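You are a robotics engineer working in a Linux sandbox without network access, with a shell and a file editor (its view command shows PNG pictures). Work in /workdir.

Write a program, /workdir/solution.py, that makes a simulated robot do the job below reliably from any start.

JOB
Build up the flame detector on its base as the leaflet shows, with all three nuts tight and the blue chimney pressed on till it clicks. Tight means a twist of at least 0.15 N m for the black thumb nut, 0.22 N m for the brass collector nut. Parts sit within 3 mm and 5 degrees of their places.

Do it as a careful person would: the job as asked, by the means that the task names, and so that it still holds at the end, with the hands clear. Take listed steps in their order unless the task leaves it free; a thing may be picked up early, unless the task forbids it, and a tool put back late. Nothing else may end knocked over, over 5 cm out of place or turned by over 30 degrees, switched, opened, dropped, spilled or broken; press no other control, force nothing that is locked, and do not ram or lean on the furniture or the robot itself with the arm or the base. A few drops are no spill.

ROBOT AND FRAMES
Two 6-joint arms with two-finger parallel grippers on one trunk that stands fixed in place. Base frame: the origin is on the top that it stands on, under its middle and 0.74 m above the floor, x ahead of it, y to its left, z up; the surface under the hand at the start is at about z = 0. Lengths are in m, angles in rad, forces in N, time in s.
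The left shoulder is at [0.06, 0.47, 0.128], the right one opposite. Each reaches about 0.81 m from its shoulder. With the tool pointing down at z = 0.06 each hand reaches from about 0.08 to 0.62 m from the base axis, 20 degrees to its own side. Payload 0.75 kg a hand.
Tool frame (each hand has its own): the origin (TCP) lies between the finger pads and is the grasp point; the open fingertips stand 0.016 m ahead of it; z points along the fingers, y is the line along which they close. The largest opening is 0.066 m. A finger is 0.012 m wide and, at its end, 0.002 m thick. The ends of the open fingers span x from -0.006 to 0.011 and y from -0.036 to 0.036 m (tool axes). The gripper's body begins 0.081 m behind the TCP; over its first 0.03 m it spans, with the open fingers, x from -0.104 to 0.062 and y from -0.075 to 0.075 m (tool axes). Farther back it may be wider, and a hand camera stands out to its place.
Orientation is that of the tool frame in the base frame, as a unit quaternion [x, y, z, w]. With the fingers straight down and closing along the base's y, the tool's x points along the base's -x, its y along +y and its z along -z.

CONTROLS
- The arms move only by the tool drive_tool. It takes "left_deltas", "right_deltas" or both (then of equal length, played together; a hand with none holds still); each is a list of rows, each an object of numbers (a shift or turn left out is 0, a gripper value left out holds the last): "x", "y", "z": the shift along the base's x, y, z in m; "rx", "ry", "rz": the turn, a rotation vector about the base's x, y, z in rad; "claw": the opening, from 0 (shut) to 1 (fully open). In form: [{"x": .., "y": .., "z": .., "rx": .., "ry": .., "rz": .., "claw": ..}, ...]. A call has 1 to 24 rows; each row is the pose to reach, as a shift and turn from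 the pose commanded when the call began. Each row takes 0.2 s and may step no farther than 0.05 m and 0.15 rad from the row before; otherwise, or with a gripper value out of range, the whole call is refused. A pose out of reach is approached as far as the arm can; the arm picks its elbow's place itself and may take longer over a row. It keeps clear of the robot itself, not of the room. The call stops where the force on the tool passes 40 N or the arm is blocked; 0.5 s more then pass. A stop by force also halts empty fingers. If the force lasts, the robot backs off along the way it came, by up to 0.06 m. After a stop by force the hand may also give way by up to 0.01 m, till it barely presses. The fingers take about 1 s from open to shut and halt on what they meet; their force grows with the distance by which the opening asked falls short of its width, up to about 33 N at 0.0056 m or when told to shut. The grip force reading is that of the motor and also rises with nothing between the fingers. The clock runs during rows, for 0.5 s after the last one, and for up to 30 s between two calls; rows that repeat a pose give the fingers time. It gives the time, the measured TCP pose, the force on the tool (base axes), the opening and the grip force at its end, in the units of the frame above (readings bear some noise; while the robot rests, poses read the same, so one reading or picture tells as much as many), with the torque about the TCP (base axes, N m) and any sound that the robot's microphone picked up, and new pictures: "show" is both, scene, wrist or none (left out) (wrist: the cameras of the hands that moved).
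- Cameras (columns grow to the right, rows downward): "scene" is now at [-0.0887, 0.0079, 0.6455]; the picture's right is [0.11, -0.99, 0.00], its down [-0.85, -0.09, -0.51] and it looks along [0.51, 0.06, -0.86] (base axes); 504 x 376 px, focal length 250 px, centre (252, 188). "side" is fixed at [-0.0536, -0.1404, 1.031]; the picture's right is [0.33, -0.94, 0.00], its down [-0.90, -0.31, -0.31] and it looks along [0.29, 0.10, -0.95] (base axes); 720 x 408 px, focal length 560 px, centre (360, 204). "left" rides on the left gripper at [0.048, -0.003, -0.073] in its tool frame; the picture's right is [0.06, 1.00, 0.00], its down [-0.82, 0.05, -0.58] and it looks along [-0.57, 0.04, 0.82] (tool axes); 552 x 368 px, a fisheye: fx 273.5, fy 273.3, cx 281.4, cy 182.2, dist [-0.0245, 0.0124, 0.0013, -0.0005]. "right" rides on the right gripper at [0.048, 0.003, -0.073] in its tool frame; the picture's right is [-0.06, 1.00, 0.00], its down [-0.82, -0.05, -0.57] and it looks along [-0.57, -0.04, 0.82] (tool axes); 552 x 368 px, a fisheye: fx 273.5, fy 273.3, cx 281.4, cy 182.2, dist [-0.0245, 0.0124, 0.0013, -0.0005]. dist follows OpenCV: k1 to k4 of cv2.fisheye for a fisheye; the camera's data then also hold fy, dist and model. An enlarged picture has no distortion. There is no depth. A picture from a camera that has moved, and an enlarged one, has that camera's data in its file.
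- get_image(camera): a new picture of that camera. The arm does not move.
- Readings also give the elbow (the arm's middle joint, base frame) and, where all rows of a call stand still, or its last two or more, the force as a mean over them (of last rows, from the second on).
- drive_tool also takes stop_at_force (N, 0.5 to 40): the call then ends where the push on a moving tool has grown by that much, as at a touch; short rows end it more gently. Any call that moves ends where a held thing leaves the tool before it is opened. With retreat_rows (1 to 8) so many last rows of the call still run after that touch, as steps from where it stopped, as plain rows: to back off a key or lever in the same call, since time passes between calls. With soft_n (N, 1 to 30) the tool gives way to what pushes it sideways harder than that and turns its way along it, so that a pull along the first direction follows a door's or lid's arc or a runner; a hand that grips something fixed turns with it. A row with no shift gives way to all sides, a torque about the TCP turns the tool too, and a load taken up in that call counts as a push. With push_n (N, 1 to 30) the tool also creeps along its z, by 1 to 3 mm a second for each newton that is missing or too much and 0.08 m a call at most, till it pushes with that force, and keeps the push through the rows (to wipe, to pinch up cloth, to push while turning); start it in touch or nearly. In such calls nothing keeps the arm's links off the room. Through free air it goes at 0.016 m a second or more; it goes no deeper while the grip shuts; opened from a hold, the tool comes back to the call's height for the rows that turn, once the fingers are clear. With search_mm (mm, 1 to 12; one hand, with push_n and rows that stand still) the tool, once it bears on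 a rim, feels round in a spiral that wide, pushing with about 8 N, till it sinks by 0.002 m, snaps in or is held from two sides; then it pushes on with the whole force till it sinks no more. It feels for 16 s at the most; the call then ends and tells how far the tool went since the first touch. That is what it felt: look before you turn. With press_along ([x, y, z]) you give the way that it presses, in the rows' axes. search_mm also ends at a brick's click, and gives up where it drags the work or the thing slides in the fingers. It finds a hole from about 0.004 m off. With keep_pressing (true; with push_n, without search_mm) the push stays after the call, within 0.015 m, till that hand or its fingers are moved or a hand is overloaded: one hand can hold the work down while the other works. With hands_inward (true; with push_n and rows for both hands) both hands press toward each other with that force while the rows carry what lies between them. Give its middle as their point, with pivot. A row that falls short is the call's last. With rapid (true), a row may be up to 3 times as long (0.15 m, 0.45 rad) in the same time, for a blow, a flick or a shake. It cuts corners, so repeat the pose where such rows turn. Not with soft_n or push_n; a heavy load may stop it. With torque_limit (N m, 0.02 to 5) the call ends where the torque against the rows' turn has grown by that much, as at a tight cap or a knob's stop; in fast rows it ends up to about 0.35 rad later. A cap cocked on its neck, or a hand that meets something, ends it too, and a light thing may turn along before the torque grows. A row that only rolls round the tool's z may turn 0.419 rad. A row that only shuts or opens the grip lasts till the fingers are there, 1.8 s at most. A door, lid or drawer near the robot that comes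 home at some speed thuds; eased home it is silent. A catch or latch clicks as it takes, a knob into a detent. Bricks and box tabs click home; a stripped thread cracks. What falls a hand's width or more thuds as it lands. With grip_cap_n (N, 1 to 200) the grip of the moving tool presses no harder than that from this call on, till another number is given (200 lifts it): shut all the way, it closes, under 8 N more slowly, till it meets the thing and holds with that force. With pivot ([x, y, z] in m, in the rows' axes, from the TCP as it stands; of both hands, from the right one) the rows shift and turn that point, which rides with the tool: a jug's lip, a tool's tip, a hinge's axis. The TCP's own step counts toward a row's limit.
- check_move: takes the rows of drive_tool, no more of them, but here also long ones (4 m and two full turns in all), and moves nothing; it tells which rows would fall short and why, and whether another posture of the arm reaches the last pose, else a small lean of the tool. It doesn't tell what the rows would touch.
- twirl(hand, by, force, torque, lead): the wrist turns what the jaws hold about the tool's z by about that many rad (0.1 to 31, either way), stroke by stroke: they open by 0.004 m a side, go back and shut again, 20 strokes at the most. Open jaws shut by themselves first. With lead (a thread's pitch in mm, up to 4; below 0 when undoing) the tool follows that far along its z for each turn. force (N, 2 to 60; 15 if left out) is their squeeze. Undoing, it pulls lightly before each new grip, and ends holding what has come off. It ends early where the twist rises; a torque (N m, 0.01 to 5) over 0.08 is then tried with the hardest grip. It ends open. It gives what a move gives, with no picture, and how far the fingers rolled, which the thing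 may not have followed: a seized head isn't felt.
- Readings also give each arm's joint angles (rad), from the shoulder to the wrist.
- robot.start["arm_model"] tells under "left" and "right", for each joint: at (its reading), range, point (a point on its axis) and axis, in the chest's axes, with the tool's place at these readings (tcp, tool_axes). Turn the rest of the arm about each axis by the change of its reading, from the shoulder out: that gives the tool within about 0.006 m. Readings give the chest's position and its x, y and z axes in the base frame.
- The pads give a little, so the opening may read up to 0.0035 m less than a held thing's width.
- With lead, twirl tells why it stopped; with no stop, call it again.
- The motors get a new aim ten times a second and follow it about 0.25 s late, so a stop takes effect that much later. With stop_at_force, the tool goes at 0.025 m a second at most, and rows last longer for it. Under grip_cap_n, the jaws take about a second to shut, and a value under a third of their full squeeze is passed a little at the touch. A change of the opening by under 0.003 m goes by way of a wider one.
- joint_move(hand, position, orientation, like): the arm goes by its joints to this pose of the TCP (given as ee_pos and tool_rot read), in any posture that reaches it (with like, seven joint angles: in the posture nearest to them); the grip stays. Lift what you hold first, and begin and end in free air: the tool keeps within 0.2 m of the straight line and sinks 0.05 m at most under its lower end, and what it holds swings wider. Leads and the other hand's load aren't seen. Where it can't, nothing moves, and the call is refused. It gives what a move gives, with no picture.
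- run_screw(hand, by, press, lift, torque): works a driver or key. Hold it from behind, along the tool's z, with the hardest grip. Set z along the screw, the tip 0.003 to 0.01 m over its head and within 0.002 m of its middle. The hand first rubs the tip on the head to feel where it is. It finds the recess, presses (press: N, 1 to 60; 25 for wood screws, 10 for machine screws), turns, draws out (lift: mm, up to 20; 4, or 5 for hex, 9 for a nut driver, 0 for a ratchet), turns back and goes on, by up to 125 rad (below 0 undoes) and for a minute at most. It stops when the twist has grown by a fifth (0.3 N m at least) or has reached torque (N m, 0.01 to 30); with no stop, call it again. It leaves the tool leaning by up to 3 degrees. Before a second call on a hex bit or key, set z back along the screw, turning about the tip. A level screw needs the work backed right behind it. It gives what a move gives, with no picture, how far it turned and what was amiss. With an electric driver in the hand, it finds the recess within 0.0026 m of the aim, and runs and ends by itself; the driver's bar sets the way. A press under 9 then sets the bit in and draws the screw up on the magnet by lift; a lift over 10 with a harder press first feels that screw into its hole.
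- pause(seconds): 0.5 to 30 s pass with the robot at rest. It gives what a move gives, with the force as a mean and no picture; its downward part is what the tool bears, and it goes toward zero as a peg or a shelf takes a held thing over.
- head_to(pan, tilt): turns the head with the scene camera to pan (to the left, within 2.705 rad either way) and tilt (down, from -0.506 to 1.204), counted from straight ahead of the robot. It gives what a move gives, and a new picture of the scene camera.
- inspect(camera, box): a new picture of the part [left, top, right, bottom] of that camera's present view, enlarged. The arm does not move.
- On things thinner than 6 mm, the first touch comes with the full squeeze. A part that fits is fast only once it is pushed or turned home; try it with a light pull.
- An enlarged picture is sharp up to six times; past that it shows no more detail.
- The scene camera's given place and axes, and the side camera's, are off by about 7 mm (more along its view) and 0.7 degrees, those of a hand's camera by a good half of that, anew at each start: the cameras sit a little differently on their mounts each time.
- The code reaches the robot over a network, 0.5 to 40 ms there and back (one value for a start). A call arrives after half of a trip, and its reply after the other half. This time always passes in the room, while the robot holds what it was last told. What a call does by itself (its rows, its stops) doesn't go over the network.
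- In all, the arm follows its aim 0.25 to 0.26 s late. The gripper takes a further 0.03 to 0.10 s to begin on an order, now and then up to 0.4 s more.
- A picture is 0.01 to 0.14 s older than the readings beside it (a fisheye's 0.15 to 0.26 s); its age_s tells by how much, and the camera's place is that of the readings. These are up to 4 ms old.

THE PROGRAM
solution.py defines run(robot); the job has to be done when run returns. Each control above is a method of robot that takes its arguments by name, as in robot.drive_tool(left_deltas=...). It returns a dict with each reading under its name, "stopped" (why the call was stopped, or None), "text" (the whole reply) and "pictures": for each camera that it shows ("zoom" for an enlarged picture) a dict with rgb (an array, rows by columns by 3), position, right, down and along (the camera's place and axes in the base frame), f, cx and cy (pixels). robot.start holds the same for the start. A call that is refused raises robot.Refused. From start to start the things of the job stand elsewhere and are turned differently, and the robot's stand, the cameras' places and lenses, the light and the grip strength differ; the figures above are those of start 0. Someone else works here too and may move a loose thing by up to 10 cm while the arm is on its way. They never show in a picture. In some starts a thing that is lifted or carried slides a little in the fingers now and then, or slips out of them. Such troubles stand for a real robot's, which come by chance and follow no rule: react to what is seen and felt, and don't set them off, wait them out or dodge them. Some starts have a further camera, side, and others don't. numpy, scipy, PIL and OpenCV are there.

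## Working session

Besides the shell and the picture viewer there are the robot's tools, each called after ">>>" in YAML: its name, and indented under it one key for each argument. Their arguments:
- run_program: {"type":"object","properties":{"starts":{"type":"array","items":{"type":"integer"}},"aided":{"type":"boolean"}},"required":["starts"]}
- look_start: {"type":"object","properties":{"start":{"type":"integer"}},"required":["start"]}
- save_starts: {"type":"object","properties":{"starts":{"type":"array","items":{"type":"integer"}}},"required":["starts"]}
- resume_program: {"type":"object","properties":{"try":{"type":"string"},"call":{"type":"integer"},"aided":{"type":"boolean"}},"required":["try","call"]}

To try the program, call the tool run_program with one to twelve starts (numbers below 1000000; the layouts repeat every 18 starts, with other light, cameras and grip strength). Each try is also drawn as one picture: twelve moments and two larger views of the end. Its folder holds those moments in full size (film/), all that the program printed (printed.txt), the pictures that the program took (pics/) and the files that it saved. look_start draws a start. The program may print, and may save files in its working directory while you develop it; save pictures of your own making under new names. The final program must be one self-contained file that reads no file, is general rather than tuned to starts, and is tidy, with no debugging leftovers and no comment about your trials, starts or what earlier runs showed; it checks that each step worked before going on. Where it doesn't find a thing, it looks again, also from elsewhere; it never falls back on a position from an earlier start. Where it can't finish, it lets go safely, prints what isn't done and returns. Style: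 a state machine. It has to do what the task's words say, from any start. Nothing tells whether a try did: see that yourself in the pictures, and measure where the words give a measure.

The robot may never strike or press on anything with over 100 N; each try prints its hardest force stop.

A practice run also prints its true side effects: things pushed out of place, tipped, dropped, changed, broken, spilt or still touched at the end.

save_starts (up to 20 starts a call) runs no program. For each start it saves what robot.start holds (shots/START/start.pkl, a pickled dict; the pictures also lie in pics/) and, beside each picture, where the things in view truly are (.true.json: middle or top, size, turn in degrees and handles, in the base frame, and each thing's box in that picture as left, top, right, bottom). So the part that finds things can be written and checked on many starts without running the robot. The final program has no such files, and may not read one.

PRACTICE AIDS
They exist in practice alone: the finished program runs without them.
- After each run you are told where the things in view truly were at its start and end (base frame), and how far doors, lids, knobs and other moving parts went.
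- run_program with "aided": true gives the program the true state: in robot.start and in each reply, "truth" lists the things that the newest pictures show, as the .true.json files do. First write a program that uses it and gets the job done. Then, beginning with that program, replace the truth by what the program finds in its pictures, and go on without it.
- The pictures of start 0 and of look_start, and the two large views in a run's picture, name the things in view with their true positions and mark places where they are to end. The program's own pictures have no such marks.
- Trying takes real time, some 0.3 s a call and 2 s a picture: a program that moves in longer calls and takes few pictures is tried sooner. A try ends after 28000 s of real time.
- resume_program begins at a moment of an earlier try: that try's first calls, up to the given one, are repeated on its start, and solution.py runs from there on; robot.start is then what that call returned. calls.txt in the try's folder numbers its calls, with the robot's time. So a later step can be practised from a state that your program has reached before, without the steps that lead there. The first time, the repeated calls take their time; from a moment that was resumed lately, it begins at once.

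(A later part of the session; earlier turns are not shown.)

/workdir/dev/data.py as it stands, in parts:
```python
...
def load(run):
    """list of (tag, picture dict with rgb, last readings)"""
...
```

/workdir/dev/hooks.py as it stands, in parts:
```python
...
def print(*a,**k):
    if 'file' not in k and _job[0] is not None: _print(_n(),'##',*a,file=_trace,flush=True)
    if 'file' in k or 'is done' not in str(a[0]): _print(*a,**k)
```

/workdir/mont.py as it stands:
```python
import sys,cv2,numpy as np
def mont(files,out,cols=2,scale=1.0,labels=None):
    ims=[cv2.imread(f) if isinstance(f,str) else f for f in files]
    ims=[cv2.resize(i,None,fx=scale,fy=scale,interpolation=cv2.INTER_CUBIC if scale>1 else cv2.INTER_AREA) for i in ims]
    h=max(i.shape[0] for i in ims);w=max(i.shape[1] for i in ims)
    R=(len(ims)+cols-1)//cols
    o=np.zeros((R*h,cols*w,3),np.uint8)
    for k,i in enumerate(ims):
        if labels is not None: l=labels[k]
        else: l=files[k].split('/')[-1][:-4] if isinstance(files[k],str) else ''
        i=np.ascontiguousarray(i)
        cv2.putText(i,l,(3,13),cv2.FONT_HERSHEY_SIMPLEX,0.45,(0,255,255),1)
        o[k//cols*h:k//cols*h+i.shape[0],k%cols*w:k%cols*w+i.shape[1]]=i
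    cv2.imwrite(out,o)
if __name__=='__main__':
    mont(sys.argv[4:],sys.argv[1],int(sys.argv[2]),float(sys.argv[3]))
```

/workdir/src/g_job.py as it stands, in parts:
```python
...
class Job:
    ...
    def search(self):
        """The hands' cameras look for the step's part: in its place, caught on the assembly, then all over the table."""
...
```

```bash
cd /workdir && grep -v "^[0-9]*   roll" runs/011_start5/trace.txt | cut -c1-215 | sed 's/  */ /g; s/base \[[^]]*\] -[0-9]*//' | awk 'NR<=112'
```

```text
0 == SURVEY 0 left t 0.0
10 == CALIBRATE 0 left t 11.8
20 offsets [ 0.6 -0.2 0.1 -2.5 1.7 -1.7] [ 0. 0. -0. -0. 0. 0.] .6
31 offsets [ 1. -0.1 -0. -2.5 1.8 -1.8] [ 1. 0.3 -0.2 -2.4 0.8 -0.5] .1
31 parts gask [-3 1 0] 1/0 nut [-6 0 5] 1/0 chim [-3 -2 0] 0/0 hous [-1 -1 -3] 7/6 insu [-4 -2 0] 1/0 insu [-2 -1 0] 1/0 nut [-4 -2 0] 2/0 nut [-2 -1 0] 2/0 tube [-2 0 -1] 1/0 jet [-3 2 0] 0/0 []
31 == CHOOSE 0 right t 64.6
31 plan 0.9 left lean 0 tool [-0.0, 0.0, -1.0] open 25 cpu 0.8
34 exam flame jet True 0.48 mid [170. 306.4 14.2] tilt 25 moved [ 4.5 -9.3 -5.4] err [ 1. -7.6 -5.8] tilt 0
34 == PICK 0 left t 102.9
34 plan 2.3 left lean 24 tool [-0.05, -0.06, -1.0] open 25 cpu 0.5
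36 exam flame jet True 0.33 mid [168.7 307.7 14.5] tilt 24 moved [-1.3 1.3 0.4] err [-0.3 -6.3 -5.5] tilt 0
37 settle calls 1 miss [ 0.3 -0.3 0.5] [-0.2 -0.1 -0.3]
38 push [ -1. -1.2 -18.8] went [ 1.2 -1. -18.3] F [0.7 0.5 2.1] w 24.8 [] TRUE [-86. 354. -4.4] yaw 18 tilt 0 
40 rise 25 went [-2.4 2.4 24.7] w 9.2 []
40 == CARRY 0 left t 118.2
41 in hand 0.49 held [6.2 0.1 5.9] axis [0.6 0.8] change [13.8 -0.3 -5.3] [ 1.3 23.4 -2.1] w 9.2
41 == HOVER 0 left t 118.2
47 obs [0.72, 0.57, (0.63, 0.52)] p [ 1.6 -5.1 60.5] tilt 1.6 yaw 104.2 change [-0.1 0. 0.1] [-0. -0. -0.] TRUE [ 2. -5. 59.6] yaw -76 tilt 1 
47 == INSERT 0 left t 126.1
48 settle calls 1 miss [-0.7 0.2 -0.9] [0.1 0. 0.1]
52 obs [0.68, 0.56, (0.6, 0.5)] p [ 0.8 -0.1 52.7] tilt 0.1 yaw 104.1 change [-0. 0. -0.2] [-0.1 -0.2 0.2] TRUE [ 1. 0. 51.6] yaw -76 tilt 1 
54 settle calls 2 miss [-0.1 0.3 -1. ] [-0.1 0. -0.2]
55 push [ 0.1 0.2 -25. ] went [ -0. 0.6 -20.5] F [-0.8 1.4 -1.7] w 9.2 ['stopped in row 21 (left hand): the force on the tool changed by as much as was asked; the '] TRUE [ 0. 0. 30.6] yaw -75 tilt 1 bas
56 push [ 0. 0. -4.5] went [0. 0. 0.] F [-1. 1. -0.8] w 9.2 ['stopped in row 3 (left hand): the force on the tool changed by as much as was asked; the c'] TRUE [ 0. 0. 30.6] yaw -75 tilt 1 base [255. -40.
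60 obs [0.7, 0.56, (0.61, 0.48)] p [-0.1 0.4 31.5] tilt 0.0 yaw 104.7 change [-0.1 0.1 0.1] [-0.1 -0.2 -0.4] TRUE [ 0. 0. 30.6] yaw -75 tilt 1 
62 rise 41 went [-0.3 1.4 43.2] w 18.3 []
63 == CHECK 0 left t 151.1
67 placed [0.71, 0.55, (0.62, 0.51)] p [ 0.1 -0.2 27.8] tilt 0.1 yaw -12.9 TRUE [ 0. 0. 27.6] yaw -73 tilt 0 
67 ## Step 1 is done: the flame jet is in its place.
67 == CHOOSE 1 left t 151.1
67 plan 1.2 left lean 0 tool [0.01, 0.02, -1.0] open 61 cpu 0.1
70 exam red gasket True 0.92 mid [219.7 243.8 19.3] tilt 0 moved [-0.4 -1.1 0.2] err [-3.3 -0.2 0.3] tilt 0
70 == PICK 1 left t 160.1
70 plan 1.2 left lean 0 tool [0.0, 0.0, -1.0] open 61 cpu 0.1
72 exam red gasket True 0.86 mid [219.3 243.3 19.5] tilt 0 moved [-0.4 -0.5 0.2] err [-3.7 -0.7 0.5] tilt 0
73 settle calls 1 miss [-0.2 0.1 0.1] [ 0.4 -0. 0.1]
74 push [ 0. 0. -6.] went [-0.2 0.4 -5.5] F [ 0.4 -0.9 1.1] w 60.7 [] TRUE [-32. 284. 14.] yaw 1 tilt 0 
76 rise 25 went [-0.9 1.9 24.6] w 44.9 []
76 == CARRY 1 left t 172.7
77 in hand 0.77 held [ 0.8 0.1 14.7] axis [-0.1 -0.1] change [-1. 0.1 -0.8] [-0.1 -0.3 0.1] w 44.9
77 == HOVER 1 left t 172.7
80 obs [0.89, 0.54, (0.58, 0.73)] p [ 0.8 -4.1 86. ] tilt 1.3 yaw 0.2 change [ 0.1 -0. 0.1] [ 0.2 -0.2 -0. ] TRUE [ 2. -3. 85.] yaw 0 tilt 1 
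80 == INSERT 1 left t 177.9
81 settle calls 1 miss [-0.3 -0.5 -0.7] [ 0.2 -0.1 0.2]
83 obs [0.7, 0.57, (0.53, 0.74)] p [ 0.3 1.7 59.6] tilt 0.3 yaw -0.3 change [-0. 0. -0.2] [0.1 0.3 0. ] TRUE [ 1. 2. 59.] yaw 0 tilt 1 
86 settle calls 3 miss [-0.1 0.7 -0.5] [-0. 0. -0.5]
87 push [ -0.2 0.1 -16.5] went [ -0.3 0.3 -16.2] F [ 0.3 -1.7 2.3] w 44.9 [] TRUE [ 0. 0. 44.] yaw 1 tilt 1 
89 obs [0.59, 0.55, (0.56, 0.67)] p [ 0.3 -0.4 43.1] tilt 0.3 yaw 0.5 change [ 0. -0. 0.3] [-0.3 -0.1 -0. ] TRUE [ 0. 0. 44.] yaw 1 tilt 1 
91 rise 22 went [-0.8 1.9 15.8] w 54.1 []
92 == CHECK 1 left t 202.5
94 placed [0.71, 0.52, (0.61, 0.78)] p [ 0.4 0.2 40.1] tilt 0.7 yaw 0.4 TRUE [ 0. 0. 40.] yaw 0 tilt 0 
94 ## Step 2 is done: the red gasket is in its place.
94 == CHOOSE 2 left t 202.5
94 plan 0.4 left lean 12 tool [-0.09, -0.01, -1.0] open 45 cpu 0.4
96 exam detector housing True 0.74 mid [135.6 92.2 32.6] tilt 6 moved [-0.8 -1.9 5. ] err [-1.4 -2.8 1.6] tilt 6
96 == PICK 2 left t 209.3
96 plan 0.5 left lean 12 tool [-0.1, 0.02, -0.99] open 45 cpu 0.4
98 exam detector housing True 0.71 mid [136. 92.1 32.5] tilt 7 moved [ 0.4 -0.1 -0.1] err [-1. -2.9 1.5] tilt 6
99 settle calls 1 miss [0.8 0.3 0.4] [-0.1 -0. -0.1]
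100 push [ 0. 0.2 -23.4] went [ 0.9 -0.2 -23.4] F [ 0.3 -1. 2.1] w 44.9 [] TRUE [-118. 135. 1.] yaw -37 tilt 6 
102 rise 25 went [-2.1 4.2 22.7] w 29.3 []
102 == CARRY 2 left t 227.8
103 in hand 0.70 held [2.8 0.1 7.8] axis [11.8 -0. ] change [ 0.6 0.1 -0.2] [-0. 0.1 0. ] w 29.3
103 == HOVER 2 left t 227.8
106 obs [0.88, 0.54, (0.6, 0.63)] p [ 2.2 -3.5 73.8] tilt 0.6 yaw 0.5 change [-0.1 -0. 0. ] [ 0.1 -0. 0. ] TRUE [ 0. -4. 73.] yaw 1 tilt 1 
106 == INSERT 2 left t 232.5
110 settle calls 4 miss [-1.3 -0.7 0.5] [ 0.1 0.1 -0.2]
112 obs [0.84, 0.57, (0.63, 0.62)] p [ 1.2 0.8 59.4] tilt 0.5 yaw 0.2 change [-0. -0.1 0.1] [ 0.2 0. -0. ] TRUE [-1. 1. 58.] yaw 0 tilt 0 
115 settle calls 3 miss [-0.3 0.5 -0.7] [0.1 0. 0.1]
116 push [ 0.1 0.1 -19.7] went [ 0. 0.5 -16.9] F [-0.6 0.4 1.1] w 29.3 ['stopped in row 19 (left hand): the force on the tool changed by as much as was asked; the '] TRUE [-1. 0. 42.] yaw 0 tilt 0 base [
118 obs [0.79, 0.5, (0.53, 0.63)] p [ 1.1 -0.1 41.9] tilt 1.2 yaw -0.1 change [-0.6 -0.2 -0.1] [ 0.4 -0.9 -0. ] TRUE [-1. 0. 42.] yaw 0 tilt 0 
120 rise 37 went [ 1.2 -0.7 44.6] w 38.3 []
121 == CHECK 2 left t 266.3
123 placed [0.82, 0.53, (0.6, 0.61)] p [ 1.1 0.3 41.9] tilt 1.1 yaw -0.1 TRUE [-1. 0. 42.] yaw 0 tilt 0 
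123 ## Step 3 is done: the detector housing is in its place.
123 == CHOOSE 3 left t 266.3
123 plan 0.7 right lean 0 tool [0.03, -0.02, -1.0] open 37 cpu 0.3
123 plan 1.1 right lean 0 tool [0.04, -0.01, -1.0] open 31 cpu 0.7
127 exam black thumb nut True 0.62 mid [ 134.2 -313.3 8.3] tilt 1 moved [1.9 0.7 1.3] err [-1.8 -1.3 1.3] tilt 0
127 == PICK 3 right t 279.8
127 plan 0.5 right lean 12 tool [0.0, -0.22, -0.98] open 37 cpu 0.4
129 exam black thumb nut True 0.51 mid [ 134.5 -312.9 7.8] tilt 1 moved [ 0.3 0.4 -0.5] err [-1.5 -0.9 0.8] tilt 0
130 settle calls 1 miss [ 0.2 0.2 -0.5] [ 0.2 -0.1 -0.1]
131 push [ 0. 0. -13.4] went [ -0.2 0.4 -13.8] F [0.1 0.7 2.2] w 36.7 [] TRUE [-119. -272. -4.] yaw -67 tilt 0 
133 rise 25 went [-1.2 -2. 25. ] w 20.7 []
133 == CARRY 3 right t 294.0
134 in hand 0.46 held [-0.9 -0.1 12. ] axis [14.4 -0.6] change [-1.6 -0. 0.2] [-0.5 -2.5 -0.2] w 20.7
134 == HOVER 3 right t 294.0
139 obs [0.55, 0.53, (0.51, 0.49)] p [ 11.9 -44.4 72.5] tilt 0.5 yaw 120.3 change [ 0.5 0.1 -0.2] [-0.2 1.6 -0.1] TRUE [ 12. -44. 73.] yaw -73 tilt 1 
139 == INSERT 3 right t 298.9
140 settle calls 1 miss [ 0.5 0.2 -1.1] [-0.2 0. -0.3]
144 obs [0.55, 0.54, (0.52, 0.46)] p [ 7.5 -47.2 60.1] tilt 1.3 yaw 120.8 change [-0.4 0.2 0. ] [-0.8 -1.4 -0.4] TRUE [ 8. -48. 61.] yaw -72 tilt 0 
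147 settle calls 3 miss [-0.2 0.1 0.2] [-0.1 0.1 -0. ]
148 push [ 0. 0. -6.8] went [-0.2 0.8 -6. ] F [-0.6 -3.6 5.2] w 20.6 [] TRUE [ 8. -48. 54.] yaw -72 tilt 0 
152 obs [0.54, 0.54, (0.51, 0.51)] p [ 8.2 -47.7 53.3] tilt 0.8 yaw 120.7 change [ 0.2 -0.2 -0. ] [0.7 0.5 0.3] TRUE [ 8. -48. 54.] yaw -72 tilt 0 
154 rise 28 went [-1.1 -0.9 26.4] w 29.7 []
155 == CHECK 3 right t 324.2
159 placed [0.54, 0.54, (0.54, 0.48)] p [ 7.8 -48.3 53.7] tilt 0.8 yaw 0.0 TRUE [ 8. -48. 54.] yaw -72 tilt 0 
159 == SCREW 3 right t 324.2
164 placed [0.52, 0.53, (0.53, 0.54)] p [ 8.2 -48.3 53.7] tilt 0.8 yaw -0.0 TRUE [ 8. -48. 54.] yaw -72 tilt 0 
166 settle calls 2 miss [0.3 0.1 0.9] [-0.1 -0. -0. ]
167 push [ -0. -0. -15.1] went [ -0.3 0.1 -13.6] F [-0.1 0.2 2.4] w 30.7 [] TRUE [ 8. -48. 54.] yaw -72 tilt 0 
221 tighten rolled 0.64 fast True idle 0.00
223 rise 35 went [ 0. -0.7 35.9] w 29.9 []
224 == CHECK 3 right t 518.4
228 placed [0.54, 0.54, (0.54, 0.57)] p [ 8.1 -48.9 48.1] tilt 0.4 yaw 0.0 TRUE [ 7.9 -48.9 48. ] yaw 267 tilt 0 
228 ## Step 4 is done: the black thumb nut is in its place.
228 == CHOOSE 4 right t 518.4
228 plan 1.1 right lean 0 tool [0.04, -0.01, -1.0] open 31 cpu 0.7
230 exam black thumb nut True 0.67 mid [372. -83.2 7. ] tilt 1 moved [-1.9 0.7 0. ] err [-4. -0.2 0. ] tilt 0
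230 == PICK 4 right t 526.3
230 plan 1.1 right lean 12 tool [0.2, 0.04, -0.98] open 37 cpu 0.8
```

```bash
cd /workdir && cat > dev/tr.sh <<'EOF'
#!/bin/bash
# tr.sh run from to [grep -v pattern]
awk -v a=$2 -v b=$3 '$1+0>=a && $1+0<=b' /workdir/runs/$1/trace.txt | sed 's/  */ /g; s/\[ /[/g; s/ \]/]/g; s/ base \[[^]]*\] -*[0-9]*//; s/stopped in row \([0-9]*\) ([a-z]* hand): the force on the tool changed[^]]*/stop\1/; s/ \[\]//; s/-0\.\([] ]\)/0\1/g; s/\.\([] ]\)/\1/g' | grep -Ev "${4:-^$}" | cut -c1-${W:-190}
EOF
chmod +x dev/tr.sh; dev/tr.sh 011_start5 168 222 | sed 's/ F \[[^]]*\]//; s/TRUE \[[^]]* \([0-9.]*\)\]/z \1/; s/ tilt.*//; s/roll //' | awk 'NR<4||NR>22'
```

```text
168 [(29, 0.61)] M -0.00 w 28.2 tcp [7 -48.3 72.1] g 0 z 54 yaw -72
169 [(29, 0.61)] M -0.02 w 28.2 tcp [6.6 -47.8 69] g 0 z 54 yaw -72
170 [(29, -1.22), (0, 0.0)] M 0.04 w 21.0 tcp [7.5 -48.3 68.9] g 13 z 54 yaw 223
190 [(29, -1.22), (0, 0.0)] M -0.02 w 21.1 tcp [6.4 -48.8 67.7] g 13 z 50 yaw -62
191 [(29, -1.22), (0, 0.0)] M 0.04 w 20.8 tcp [5.8 -49.7 67.4] g 13 z 50 yaw 228
192 [(29, -1.22), (0, 0.0)] M 0.01 w 20.9 tcp [6.6 -48.4 67.2] g 12 z 50 yaw 162
193 [(29, -1.22), (0, 0.0)] M 0.03 w 21.2 tcp [6.3 -48.9 67.4] g 15 z 49 yaw 94
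194 [(29, -1.22), (0, 0.0)] M 0.02 w 21.0 tcp [6.1 -49.4 67.5] g 13 z 49 yaw 24
195 [(29, -1.22), (0, 0.0)] M 0.00 w 20.8 tcp [5.9 -49.6 67.3] g 13 z 49 yaw -44
196 [(29, -1.22), (0, 0.0)] M 0.00 w 20.8 tcp [6.5 -48.4 66.4] g 12 z 49 yaw 255
197 [(29, -1.22), (0, 0.0)] M 0.03 w 21.4 tcp [5.9 -49.5 67.1] g 12 z 49 yaw 187
198 [(29, -1.22), (0, 0.0)] M -0.01 w 21.3 tcp [5.9 -49.4 67.3] g 12 z 48 yaw 117
199 [(29, -1.22), (0, 0.0)] M -0.04 w 20.7 tcp [6.2 -48.8 67.6] g 14 z 48 yaw 47
200 [(29, -1.22), (0, 0.0)] M 0.05 w 21.0 tcp [6.5 -48.4 66.8] g 12 z 48 yaw -16
201 [(29, -1.22), (0, 0.0)] M 0.06 w 21.0 tcp [6.4 -48.3 66.3] g 12 z 48 yaw -73
202 [(29, -1.22), (0, 0.0)] M 0.07 w 21.3 tcp [6.7 -47.5 66.3] g 13 z 48 yaw -86
203 [(29, -1.22), (0, 0.0)] M 0.10 w 21.3 tcp [6.7 -47.4 65.9] g 13 z 48 yaw -87
204 [(29, -1.22), (0, -1.22)] M 0.01 w 20.8 tcp [5.2 -49.2 68.1] g 22 z 48 yaw -87
205 [(0, 0.09)] M 0.20 w 20.9 tcp [5 -48.9 68.1] g 22 z 48 yaw -88
206 [(0, 0.02)] M 0.18 w 20.9 tcp [5 -48.9 68.1] g 21 z 48 yaw -88
207 [(0, 0.02)] M 0.12 w 21.2 tcp [5 -48.8 68] g 22 z 48 yaw -89
208 [(0, 0.05)] M 0.12 w 21.2 tcp [5 -48.8 68] g 22 z 48 yaw 271
209 [(0, 0.05)] M 0.14 w 21.2 tcp [5 -48.7 68] g 22 z 48 yaw 271
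210 [(0, 0.04)] M 0.15 w 21.2 tcp [5.3 -48.6 67.9] g 22 z 48 yaw 270
211 [(0, 0.03)] M 0.13 w 20.9 tcp [5.2 -48.4 67.8] g 22 z 48 yaw 270
212 [(0, 0.04)] M 0.16 w 20.9 tcp [5.3 -48.4 67.8] g 23 z 48 yaw 270
213 [(0, 0.03)] M 0.07 w 20.8 tcp [5.3 -48.3 67.8] g 22 z 48 yaw 270
214 [(0, 0.07)] M 0.11 w 20.5 tcp [5.5 -48.4 67.8] g 22 z 48 yaw 270
215 [(0, 0.05)] M 0.15 w 20.5 tcp [5.5 -48.2 67.7] g 22 z 48 yaw 270
216 [(0, 0.03)] M 0.14 w 20.5 tcp [5.3 -47.9 67.4] g 22 z 48 yaw 269
217 [(0, 0.04)] M 0.20 w 20.5 tcp [5.2 -47.9 67.4] g 22 z 48 yaw 269
218 [(0, 0.02)] M 0.18 w 20.5 tcp [5.3 -47.8 67.4] g 22 z 48 yaw 268
219 [(0, 0.02)] M 0.19 w 20.5 tcp [5.3 -47.8 67.3] g 22 z 48 yaw 268
220 [(0, 0.02)] M 0.21 w 20.5 tcp [5.3 -47.8 67.3] g 22 z 48 yaw 267
221 [(0, 0.02)] M 0.23 w 20.6 tcp [5.4 -47.8 67.3] g 22 z 48 yaw 267
221 tighten rolled 0.64 fast True idle 0.00
```

```bash
cd /workdir && dev/tr.sh 011_start0 60 135 'settle|plan'; echo; dev/tr.sh 011_start12 60 100 'settle|plan'; echo;  dev/tr.sh 011_start13 60 125 'settle|plan'
```

```text
62 push [-0.1 0.1 -23.9] went [0.5 0.5 -22.3] F [-0.3 0 7.1] w 9.0 TRUE [0 0 28.6] yaw 61 tilt 0
66 obs [0.81, 0.64, (0.69, 0.52)] p [0.5 0.2 28.8] tilt 0.5 yaw 0.7 change [-0.2 0.1 0] [-0.2 -0.5 0.2] TRUE [0 0 28.6] yaw 61 tilt 0
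68 rise 39 went [-0.4 2.4 35.3] w 17.6
69 == CHECK 0 left t 163.4
73 placed [0.83, 0.65, (0.69, 0.49)] p [0.2 0.4 27.6] tilt 0.4 yaw 1.3 TRUE [0 0 27.6] yaw 61 tilt 0
73 ## Step 1 is done: the flame jet is in its place.
73 == CHOOSE 1 left t 163.4
75 exam red gasket True 0.93 mid [227.9 350.1 19.6] tilt 1 moved [-2.2 -1.8 0.5] err [4.9 -1.9 0.6] tilt 0
75 == PICK 1 left t 171.7
77 exam red gasket True 0.90 mid [228.1 350.5 19.7] tilt 0 moved [0.2 0.4 0] err [5.1 -1.5 0.7] tilt 0
79 push [0 0 -6.9] went [1 1 -7] F [0.6 0.4 3] w 61.0 TRUE [-32 292 14] yaw 1 tilt 0
81 rise 25 went [-2.3 1.2 24.9] w 44.9
81 == CARRY 1 left t 185.1
82 in hand 0.83 held [0.7 0 13.9] axis [0 0.2] change [0.1 0 -0.9] [0.2 -0.3 -0.1] w 44.9
82 == HOVER 1 left t 185.1
83 STOPPED drive_tool stopped in row 8 (left hand): the held thing left the tool; the commanded pose is now the measured one
83 ## Step 2: the part slipped out of the fingers.
83 == RECOVER 1 left t 187.3
85 rise 40 went [-1.9 3.8 43.8] w 8.1
85 == SURVEY 1 left t 190.6
97 parts gask [9 2 -5] 8/5 nut [1 -6 -4] 2/0 chim [4 -5 0] 1/0 hous [9 -4 1] 1/0 insu [-1 -2 0] 1/0 insu [2 -5 0] 39/40 nut [-2 -3 0] 2/0 nut [-1 -5 0] 1/0 tube [4 -1 -1] 0/0
97 == CHOOSE 1 left t 202.8
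99 exam red gasket True 0.85 mid [217.4 290.3 17] tilt 5 moved [-4.2 -3.4 5.6] err [4.4 -1.7 1] tilt 5
99 == PICK 1 left t 235.4
101 exam red gasket True 0.86 mid [217.9 290.6 17.1] tilt 5 moved [0.6 0.3 0.1] err [4.9 -1.4 1.1] tilt 5
103 push [0 0 -10.4] went [0.7 -0.5 -8.9] F [-0.4 -0.2 2.7] w 61.1 TRUE [-42 232 11] yaw 3 tilt 5
105 rise 25 went [-1.4 2 25.3] w 44.6
105 == CARRY 1 left t 249.4
106 in hand 0.84 held [1.8 0 15] axis [0 0.1] change [-0.9 0 -1.6] [0.1 -0.3 0] w 44.6
106 == HOVER 1 left t 249.4
110 obs [0.92, 0.65, (0.69, 0.74)] p [-0.6 -4 86.7] tilt 1.5 yaw -0.1 change [0 0 0.1] [-0.7 -0.1 0] TRUE [0 -4 86] yaw 0 tilt 1
110 == INSERT 1 left t 259.2
113 obs [0.74, 0.69, (0.67, 0.74)] p [-0.1 -0.6 60.6] tilt 0.1 yaw -0.0 change [0 0 -0.1] [0.1 0.1 0] TRUE [1 -1 60] yaw 0 tilt 1
116 push [-0.2 0 -15.4] went [0.7 -0.7 -11.2] F [-0.4 0.9 0.4] w 44.6 ['stop16] TRUE [1 0 48] yaw 0 tilt 1
117 push [-0.1 0 -4.2] went [0 -0.1 0] F [-0.3 -0.6 6.3] w 44.6 TRUE [1 0 48] yaw 0 tilt 1
119 obs [0.67, 0.63, (0.65, 0.78)] p [0.8 -0.5 48.3] tilt 1.2 yaw 0.0 change [0.2 0 -0.7] [0.9 0.3 0] TRUE [1 0 48] yaw 0 tilt 1
121 rise 21 went [-0.7 0.2 18.9] w 53.5
122 == CHECK 1 left t 282.6
124 placed [0.71, 0.66, (0.67, 0.8)] p [0.1 -0.6 40.5] tilt 0.4 yaw -0.1 TRUE [0 -1 40] yaw 0 tilt 0
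124 ## Step 2 is done: the red gasket is in its place.
124 == CHOOSE 2 left t 282.6
126 exam detector housing True 0.70 mid [342.9 231.7 37.3] tilt 0 moved [-1.6 -0.6 -0.2] err [6.9 -4.3 1.3] tilt 0
126 == PICK 2 left t 289.3
128 exam detector housing True 0.67 mid [343 231.9 37.1] tilt 0 moved [0.1 0.2 -0.1] err [7 -4.1 1.1] tilt 0
130 push [0.1 0 -22.4] went [0.1 1.3 -22] F [0.6 0.2 2.5] w 44.8 TRUE [81 176 6] yaw -18 tilt 0
132 rise 25 went [-1.8 1.4 22.3] w 28.3
132 == CARRY 2 left t 306.3
133 in hand 0.68 held [0.1 0.1 7.7] axis [-0.4 0.7] change [-0.7 -0.4 -0.7] [0.7 0.3 0.1] w 28.3
133 == HOVER 2 left t 306.3

61 obs [0.79, 0.53, (0.64, 0.44)] p [0 -0.3 29.3] tilt 0.6 yaw -0.5 change [0.3 -0.1 -0.3] [0.3 0.2 0.4] TRUE [0 0 28.6] yaw -60 tilt 1
63 rise 38 went [-1.2 1.8 34.4] w 18.0
64 == CHECK 0 left t 154.3
68 placed [0.84, 0.62, (0.67, 0.48)] p [-0.1 -0.1 28.4] tilt 0.5 yaw -0.2 TRUE [0 0 27.6] yaw -60 tilt 0
68 ## Step 1 is done: the flame jet is in its place.
68 == CHOOSE 1 left t 154.3
70 exam red gasket True 0.91 mid [236.6 357.3 18.8] tilt 0 moved [-0.7 -2.6 -0.9] err [2.6 -0.7 -0.2] tilt 0
70 == PICK 1 left t 162.7
72 exam red gasket True 0.88 mid [237.1 357.4 18.7] tilt 0 moved [0.5 0.2 -0.1] err [3.1 -0.6 -0.3] tilt 0
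74 push [0 0 -6.6] went [0 0.1 -6.5] F [0 0 2.5] w 60.9 TRUE [-21 298 14] yaw 6 tilt 0
76 rise 25 went [-2 1.6 24.4] w 45.0
76 == CARRY 1 left t 176.1
77 in hand 0.82 held [2.1 0 14.4] axis [0 0] change [0.7 0 -0.8] [0 0.1 -0.2] w 45.0
77 == HOVER 1 left t 176.1
80 obs [0.9, 0.64, (0.65, 0.73)] p [0.7 -2.4 85.8] tilt 1.8 yaw -0.2 change [0.1 -0.1 0] [-0.3 -0.3 0] TRUE [1 -2 85] yaw 0 tilt 1
80 == INSERT 1 left t 181.4
83 obs [0.69, 0.64, (0.65, 0.78)] p [1 0.4 59.8] tilt 0.8 yaw 0.4 change [0 0 -0.1] [0.3 0.4 0] TRUE [1 0 59] yaw 0 tilt 1
84 STOPPED drive_tool stopped in row 5 (left hand): the held thing left the tool; the commanded pose is now the measured one
84 ## Step 2: the part slipped out of the fingers.
84 == RECOVER 1 left t 188.8
86 rise 40 went [-0.6 0.6 39.9] w 8.0
86 == CHECK 1 left t 192.1
88 placed [0.68, 0.6, (0.58, 0.44)] NONE TRUE [-2 0 51] yaw 0 tilt 27
91 placed [0.66, 0.59, (0.62, 0.8)] p [-1.5 0.4 50.8] tilt 27.1 yaw 0.1 TRUE [-2 0 51] yaw 0 tilt 27
91 ## The red gasket does not sit right.
91 == PICK 1 left t 199.3
91 ## Step 2: no hand can get at the red gasket.
91 == RECOVER 1 left t 199.3
93 rise 40 went [0.5 1.4 37.5] w 66.0
93 == CHECK 1 left t 205.3
95 placed [0.65, 0.55, (0.64, 0.8)] NONE TRUE [-2 0 51] yaw 0 tilt 27
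98 placed [0.55, 0.54, (0.61, 0.8)] p [-1.5 0.4 50.8] tilt 27.2 yaw 0.1 TRUE [-2 0 51] yaw 0 tilt 27
98 ## The red gasket does not sit right.
98 == PICK 1 left t 209.4
98 ## Step 2: no hand can get at the red gasket.
98 == RECOVER 1 left t 209.4
100 rise 40 went [-0.9 2.1 38.5] w 66.0
100 == CHECK 0 left t 215.1

60 push [-0.5 -0.1 -24.8] went [-0.1 0.6 -21.6] F [0.1 0.5 0] w 9.0 ['stop23] TRUE [0 0 30.6] yaw -61 tilt 0
61 push [-0.1 0 -3.3] went [0.2 -0.3 0] F [-0.9 0.8 4] w 9.0 TRUE [0 0 30.6] yaw -61 tilt 1
65 obs [0.81, 0.53, (0.64, 0.5)] p [0.3 -0.5 30.8] tilt 0.7 yaw -60.4 change [-0.1 0.1 -0.2] [-0.3 -0.5 -0.2] TRUE [0 0 30.6] yaw -61 tilt 1
67 rise 41 went [-1.7 0.7 38.9] w 18.2
68 == CHECK 0 left t 165.0
72 placed [0.75, 0.53, (0.67, 0.49)] p [0.4 0.1 27.7] tilt 0.2 yaw 1.9 TRUE [0 0 27.6] yaw -58 tilt 0
72 ## Step 1 is done: the flame jet is in its place.
72 == CHOOSE 1 left t 165.0
74 exam red gasket True 0.91 mid [236.3 368.9 21] tilt 2 moved [2.2 -0.4 2.2] err [-0.7 1.9 2] tilt 0
74 == PICK 1 left t 172.9
76 exam red gasket True 0.85 mid [237.6 369.2 20.3] tilt 2 moved [1.3 0.3 -0.7] err [0.6 2.2 1.3] tilt 0
78 push [-0.2 0 -7.7] went [0.1 0.3 -8.8] F [0.4 0 2.2] w 60.7 TRUE [-18 307 14] yaw -1 tilt 0
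80 rise 25 went [-2.2 1.3 26.1] w 44.8
80 == CARRY 1 left t 186.7
81 in hand 0.76 held [1.9 0.1 13.9] axis [-0.5 -0.5] change [-0.1 0.1 0] [-0.5 0.1 0.1] w 44.8
81 == HOVER 1 left t 186.7
83 STOPPED drive_tool stopped in row 4 (left hand): the held thing left the tool; the commanded pose is now the measured one
83 ## Step 2: the part slipped out of the fingers.
83 == RECOVER 1 left t 188.9
85 rise 40 went [-2.9 2.5 41.8] w 8.2
85 == SURVEY 1 left t 192.2
96 parts gask [-3 3 0] 1/0 nut [1 -1 1] 22/20 chim [0 1 0] 1/0 hous [-3 0 0] 1/0 insu [2 -4 0] 3/0 insu [-1 -5 0] 2/0 nut [0 1 0] 91/90 nut [-1 3 0] 5/0 tube [1 -6 -1] 1/0
96 == CHOOSE 1 left t 205.2
98 exam red gasket True 0.91 mid [234.2 370.3 21.3] tilt 2 moved [2.3 -0.5 2.3] err [-0.8 2.3 2.3] tilt 0
98 == PICK 1 left t 235.1
100 exam red gasket True 0.86 mid [235.3 371 20.5] tilt 2 moved [1.2 0.7 -0.8] err [0.3 3 1.5] tilt 0
102 push [-0.2 0 -6.9] went [-0.7 0.2 -6.3] F [0.4 0 2] w 61.3 TRUE [-20 308 14] yaw -1 tilt 0
104 rise 25 went [-1.7 2.6 25.6] w 45.4
104 == CARRY 1 left t 248.5
105 in hand 0.75 held [2.6 0.1 15.6] axis [-0.6 -0.5] change [0.9 0.1 0] [-0.5 0.5 0] w 45.4
105 == HOVER 1 left t 248.5
111 obs [0.92, 0.61, (0.65, 0.78)] p [2.6 -2.6 85.3] tilt 2.4 yaw 0.0 change [0 -0.1 0.2] [-0.1 -0.2 0] TRUE [2 -2 85] yaw 0 tilt 3
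111 == INSERT 1 left t 260.3
114 obs [0.68, 0.62, (0.6, 0.73)] p [-1.3 0.5 60.3] tilt 1.1 yaw -0.2 change [0 0 -0.1] [-0.5 0.2 0] TRUE [-1 1 60] yaw 0 tilt 0
119 push [-0.5 0 -14.7] went [-0.4 0.8 -13.9] F [-0.4 -1.3 2.3] w 45.4 TRUE [0 1 44] yaw 0 tilt 2
121 obs [0.59, 0.58, (0.57, 0.65)] p [0.1 0.7 44.5] tilt 1.0 yaw -0.4 change [0 0 -0.8] [-0.2 -1.1 0.1] TRUE [0 1 44] yaw 0 tilt 2
123 rise 23 went [0.2 0.4 21.9] w 54.2
124 == CHECK 1 left t 286.2
```

```bash
cd /workdir && for s in 0 1 3 5 12 13; do echo "-- $s"; python3 - <<EOF
import re
for l in open('runs/011_start$s/trace.txt'):
    if re.match(r'\d+ (obs|in hand)',l):
        m=re.search(r'change \[([^]]*)\] \[([^]]*)\]',l); a=[float(x) for x in m[1].split()]; b=[float(x) for x in m[2].split()]
        if max(map(abs,a))>1.5 or max(map(abs,b))>3: print(re.sub(' +',' ',l)[:170].rstrip())
EOF
done; grep -c STOPPED runs/010_start*/trace.txt; grep -h "STOPPED\|==" runs/010_start11/trace.txt | grep -B1 "left the tool" | cut -c1-60 | grep == | tr '\n' ';'; grep -h "STOPPED\|==" runs/010_start3/trace.txt | grep -B1 "left the tool" | cut -c1-60 | grep == | tr '\n' ';'
```

```text
-- 0
106 in hand 0.84 held [ 1.8 -0. 15. ] axis [-0. 0.1] change [-0.9 -0. -1.6] [ 0.1 -0.3 -0. ] w 44.6
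-- 1
-- 3
365 obs [0.43, 0.56, (0.49, 0.65)] p [ 7.6 47.1 54.1] tilt 0.6 yaw -14.9 change [ 1.8 -0. -0.2] [ 0.3 0.4 -0.1] TRUE [ 7.9 47.9 54. ] yaw 3 tilt 0 base [203. 18.] -95
-- 5
41 in hand 0.49 held [6.2 0.1 5.9] axis [0.6 0.8] change [13.8 -0.3 -5.3] [ 1.3 23.4 -2.1] w 9.2
134 in hand 0.46 held [-0.9 -0.1 12. ] axis [14.4 -0.6] change [-1.6 -0. 0.2] [-0.5 -2.5 -0.2] w 20.7
336 obs [0.56, 0.57, (0.53, 0.54)] p [ 1.9 3.4 114.3] tilt 1.7 yaw 0.2 change [0.1 0. 2.5] [0. 0.2 0. ] TRUE [ 1.9 4. 114. ] yaw 106 tilt 1 base [254. -41.] -91
-- 12
-- 13
42 in hand 0.53 held [1.4 0.1 7.5] axis [1.1 1. ] change [-0.9 -0.4 -3.5] [ 1. -1. -1.] w 9.0
runs/010_start11/trace.txt:2
runs/010_start3/trace.txt:0
72 == PICK 1 left t 126.7;104 == INSERT 1 left t 174.8;
```

```bash
cd /workdir && for s in runs/010_start11 runs/010_start3 runs/009_start*; do echo "-- $s"; python3 - <<EOF
import re,os
if os.path.exists('$s/trace.txt'):
  for l in open('$s/trace.txt'):
    if re.match(r'\d+ (obs)',l):
        m=re.search(r'change \[([^]]*)\] \[([^]]*)\]',l); a=[float(x) for x in m[1].split()]; b=[float(x) for x in m[2].split()]
        if abs(a[2])>1.2: print(l.split()[0],a,b,end='; ')
EOF
done; echo; python3 - <<'EOF'
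import pickle
for run,i in(('011_start0',83),('011_start12',84),('011_start13',83)):
    L=pickle.load(open(f'/workdir/runs/{run}/log.pkl','rb'))
    print(run,[ (r.get('left_grip_width'),r.get('left_grip_force')) for n,k,r in L[i-5:i+1] if 'left_grip_width' in r]); print([l for l in L[i][2]['text'].split('\n') if 'heard' in l or 'stop' in l])
EOF
```

```text
-- runs/010_start11
49 [0.6, 0.1, -2.0] [0.1, -0.7, -0.2]; 209 [-12.6, 0.1, -4.3] [-0.7, -22.3, -0.8]; 938 [-0.7, 0.1, 2.0] [-0.4, -1.7, 0.0]; -- runs/010_start3
-- runs/009_start0
-- runs/009_start1
-- runs/009_start21
-- runs/009_start3

011_start0 [(0.061, 0.1), (0.061, 0.0), (0.0449, 31.9), (0.0449, 32.0), (0.0, 24.5)]
['stopped in row 8 (left hand): the held thing left the tool; the commanded pose is now the measured one']
011_start12 [(0.045, 22.1), (0.0001, 11.6)]
['stopped in row 5 (left hand): the held thing left the tool; the commanded pose is now the measured one']
011_start13 [(0.0607, 0.1), (0.0448, 21.8), (0.0448, 21.7), (0.0448, 0.0), (0.0, 16.7)]
['stopped in row 4 (left hand): the held thing left the tool; the commanded pose is now the measured one']
```

```bash
cd /workdir && python3 mont.py /tmp/m.png 2 0.85 runs/011_start12/0077_held.jpg runs/011_start12/0083_obs.jpg runs/011_start12/0091_placed.jpg runs/011_start13/0126_placed.jpg; dev/tr.sh 011_start13 124 140 'settle|plan'; dev/tr.sh 011_start1 88 104 'settle|plan'
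```

```text
124 == CHECK 1 left t 286.2
126 placed [0.73, 0.63, (0.65, 0.83)] NONE TRUE [0 1 40] yaw 0 tilt 0
129 placed [0.69, 0.56, (0.61, 0.8)] NONE TRUE [0 1 40] yaw 0 tilt 0
129 ## The red gasket is not in its place.
129 == SURVEY 1 left t 293.1
140 parts nut [1 -1 1] 22/20 chim [0 1 0] 2/0 hous [-3 0 0] 1/0 insu [2 -4 0] 3/0 insu [-1 -5 0] 2/0 nut [0 1 0] 91/90 nut [-1 3 0] 5/0 tube [1 -6 -1] 1/0 MISSING ['red gasket']
140 == CHOOSE 1 left t 308.0
140 == SEARCH 1 left t 308.0
89 rise 23 went [-1 1.2 18.6] w 53.8
90 == CHECK 1 left t 198.1
92 placed [0.72, 0.56, (0.62, 0.8)] NONE TRUE [0 0 40] yaw 0 tilt 0
95 placed [0.71, 0.57, (0.62, 0.78)] NONE TRUE [0 0 40] yaw 0 tilt 0
95 ## The red gasket is not in its place.
95 == SURVEY 1 left t 205.2
```

View /tmp/m.png

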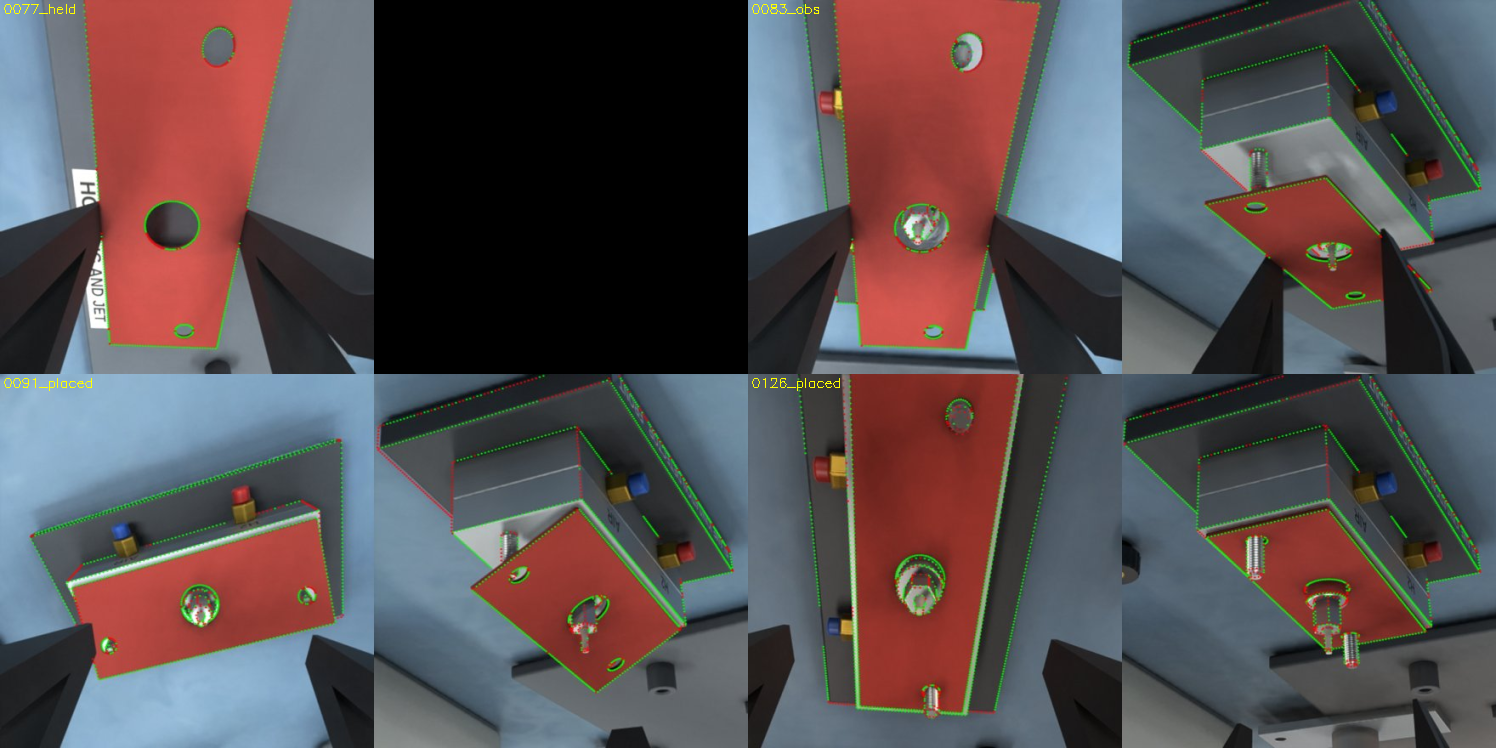

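```bash
cd /workdir && dev/tr.sh 011_start1 105 200 'settle|parts|rise' | head -48; ls runs/011_start1/*exam.jpg | sed -n 5,14p | tr '\n' ' '; python3 mont.py /tmp/m.png 5 0.68 $(ls runs/011_start1/*exam.jpg | sed -n 5,14p)
```

```text
107 == CHOOSE 1 left t 219.9
107 == SEARCH 1 left t 219.9
112 placed [0.72, 0.53, (0.62, 0.82)] p [0.1 0.1 40.3] tilt 0.5 yaw -0.1 TRUE [0 0 40] yaw 0 tilt 0
112 == CHECK 1 right t 253.3
114 placed [0.71, 0.56, (0.61, 0.81)] p [0.1 0.1 40.3] tilt 0.4 yaw -0.1 TRUE [0 0 40] yaw 0 tilt 0
114 ## Step 2 is done: the red gasket is in its place.
114 == CHOOSE 2 right t 253.3
114 plan 0.3 left lean 12 tool [0.1, -0.05, -0.99] open 45 cpu 0.3
117 exam detector housing False 0.24 mid [359.9 296.8 24.8] tilt 10 moved [-0.4 -6.8 -1.1] err [4.9 0.8 -8.2] tilt 19
119 exam detector housing False 0.25 mid [358.4 296.7 33.6] tilt 6 moved [-1.9 -6.9 7.7] err [3.4 0.7 0.6] tilt 19
119 ## The detector housing is not where it was seen.
119 == SURVEY 2 left t 273.8
130 == CHOOSE 2 left t 286.4
130 == SEARCH 2 left t 286.4
135 placed [0.84, 0.65, (0.71, 0.35)] NONE TRUE [100 336 3] yaw 12 tilt 19
140 == CHOOSE 2 left t 342.1
140 plan 8.2 left lean 60 tool [0.74, -0.18, -0.65] open 45 cpu 1.1
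142 exam detector housing True 0.45 mid [253.9 9.1 62.7] tilt 108 moved [3.3 0.4 4.3] err [-101.1 -286.9 29.7] tilt 19
142 == PICK 2 left t 356.9
142 plan 7.4 right lean 48 tool [0.86, -0.19, -0.47] open 45 cpu 1.0
147 exam detector housing False 0.07 mid [256.4 10.5 66.7] tilt 108 moved [2.6 1.4 4] err [-98.6 -285.5 33.7] tilt 19
147 ## Step 3: the detector housing is no longer where it was.
147 == RECOVER 2 right t 372.6
149 == SURVEY 2 right t 376.1
160 == CHOOSE 2 right t 383.8
160 == SEARCH 2 right t 383.8
165 placed [0.82, 0.66, (0.71, 0.34)] NONE TRUE [100 336 3] yaw 12 tilt 19
170 == CHOOSE 2 left t 430.9
170 plan inf cpu 2.2
172 exam detector housing True 0.47 mid [238.9 13.9 39.8] tilt 92 moved [0.7 -16.3 5.7] err [-116.1 -282.1 6.8] tilt 19
172 == PICK 2 left t 445.8
172 plan inf cpu 2.2
172 ## Step 3: no hand can get at the detector housing.
172 == RECOVER 2 left t 445.8
174 == SURVEY 2 left t 452.7
186 == CHOOSE 2 left t 464.9
186 == SEARCH 2 left t 464.9
191 placed [0.82, 0.66, (0.71, 0.35)] NONE TRUE [100 336 3] yaw 12 tilt 19
196 == CHOOSE 2 left t 520.3
196 plan inf cpu 3.3
198 exam detector housing True 0.42 mid [261.2 10.8 48.8] tilt 111 moved [-1.3 -16.2 10.9] err [-93.8 -285.2 15.8] tilt 19
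198 == PICK 2 left t 538.3
198 plan 36.2 left lean 110 tool [0.0, -0.24, -0.97] open 45 cpu 3.1
200 exam detector housing False 0.30 mid [254.8 5.5 45.6] tilt 114 moved [-6.4 -5.3 -3.2] err [-100.2 -290.5 12.6] tilt 19
200 ## Step 3: the detector housing is no longer where it was.
200 == RECOVER 2 left t 548.6
runs/011_start1/0117_exam.jpg runs/011_start1/0119_exam.jpg runs/011_start1/0142_exam.jpg runs/011_start1/0147_exam.jpg runs/011_start1/0172_exam.jpg runs/011_start1/0198_exam.jpg runs/011_start1/0200_exam.jpg runs/011_start1/0223_exam.jpg runs/011_start1/0228_exam.jpg runs/011_start1/0268_exam.jpg 
```

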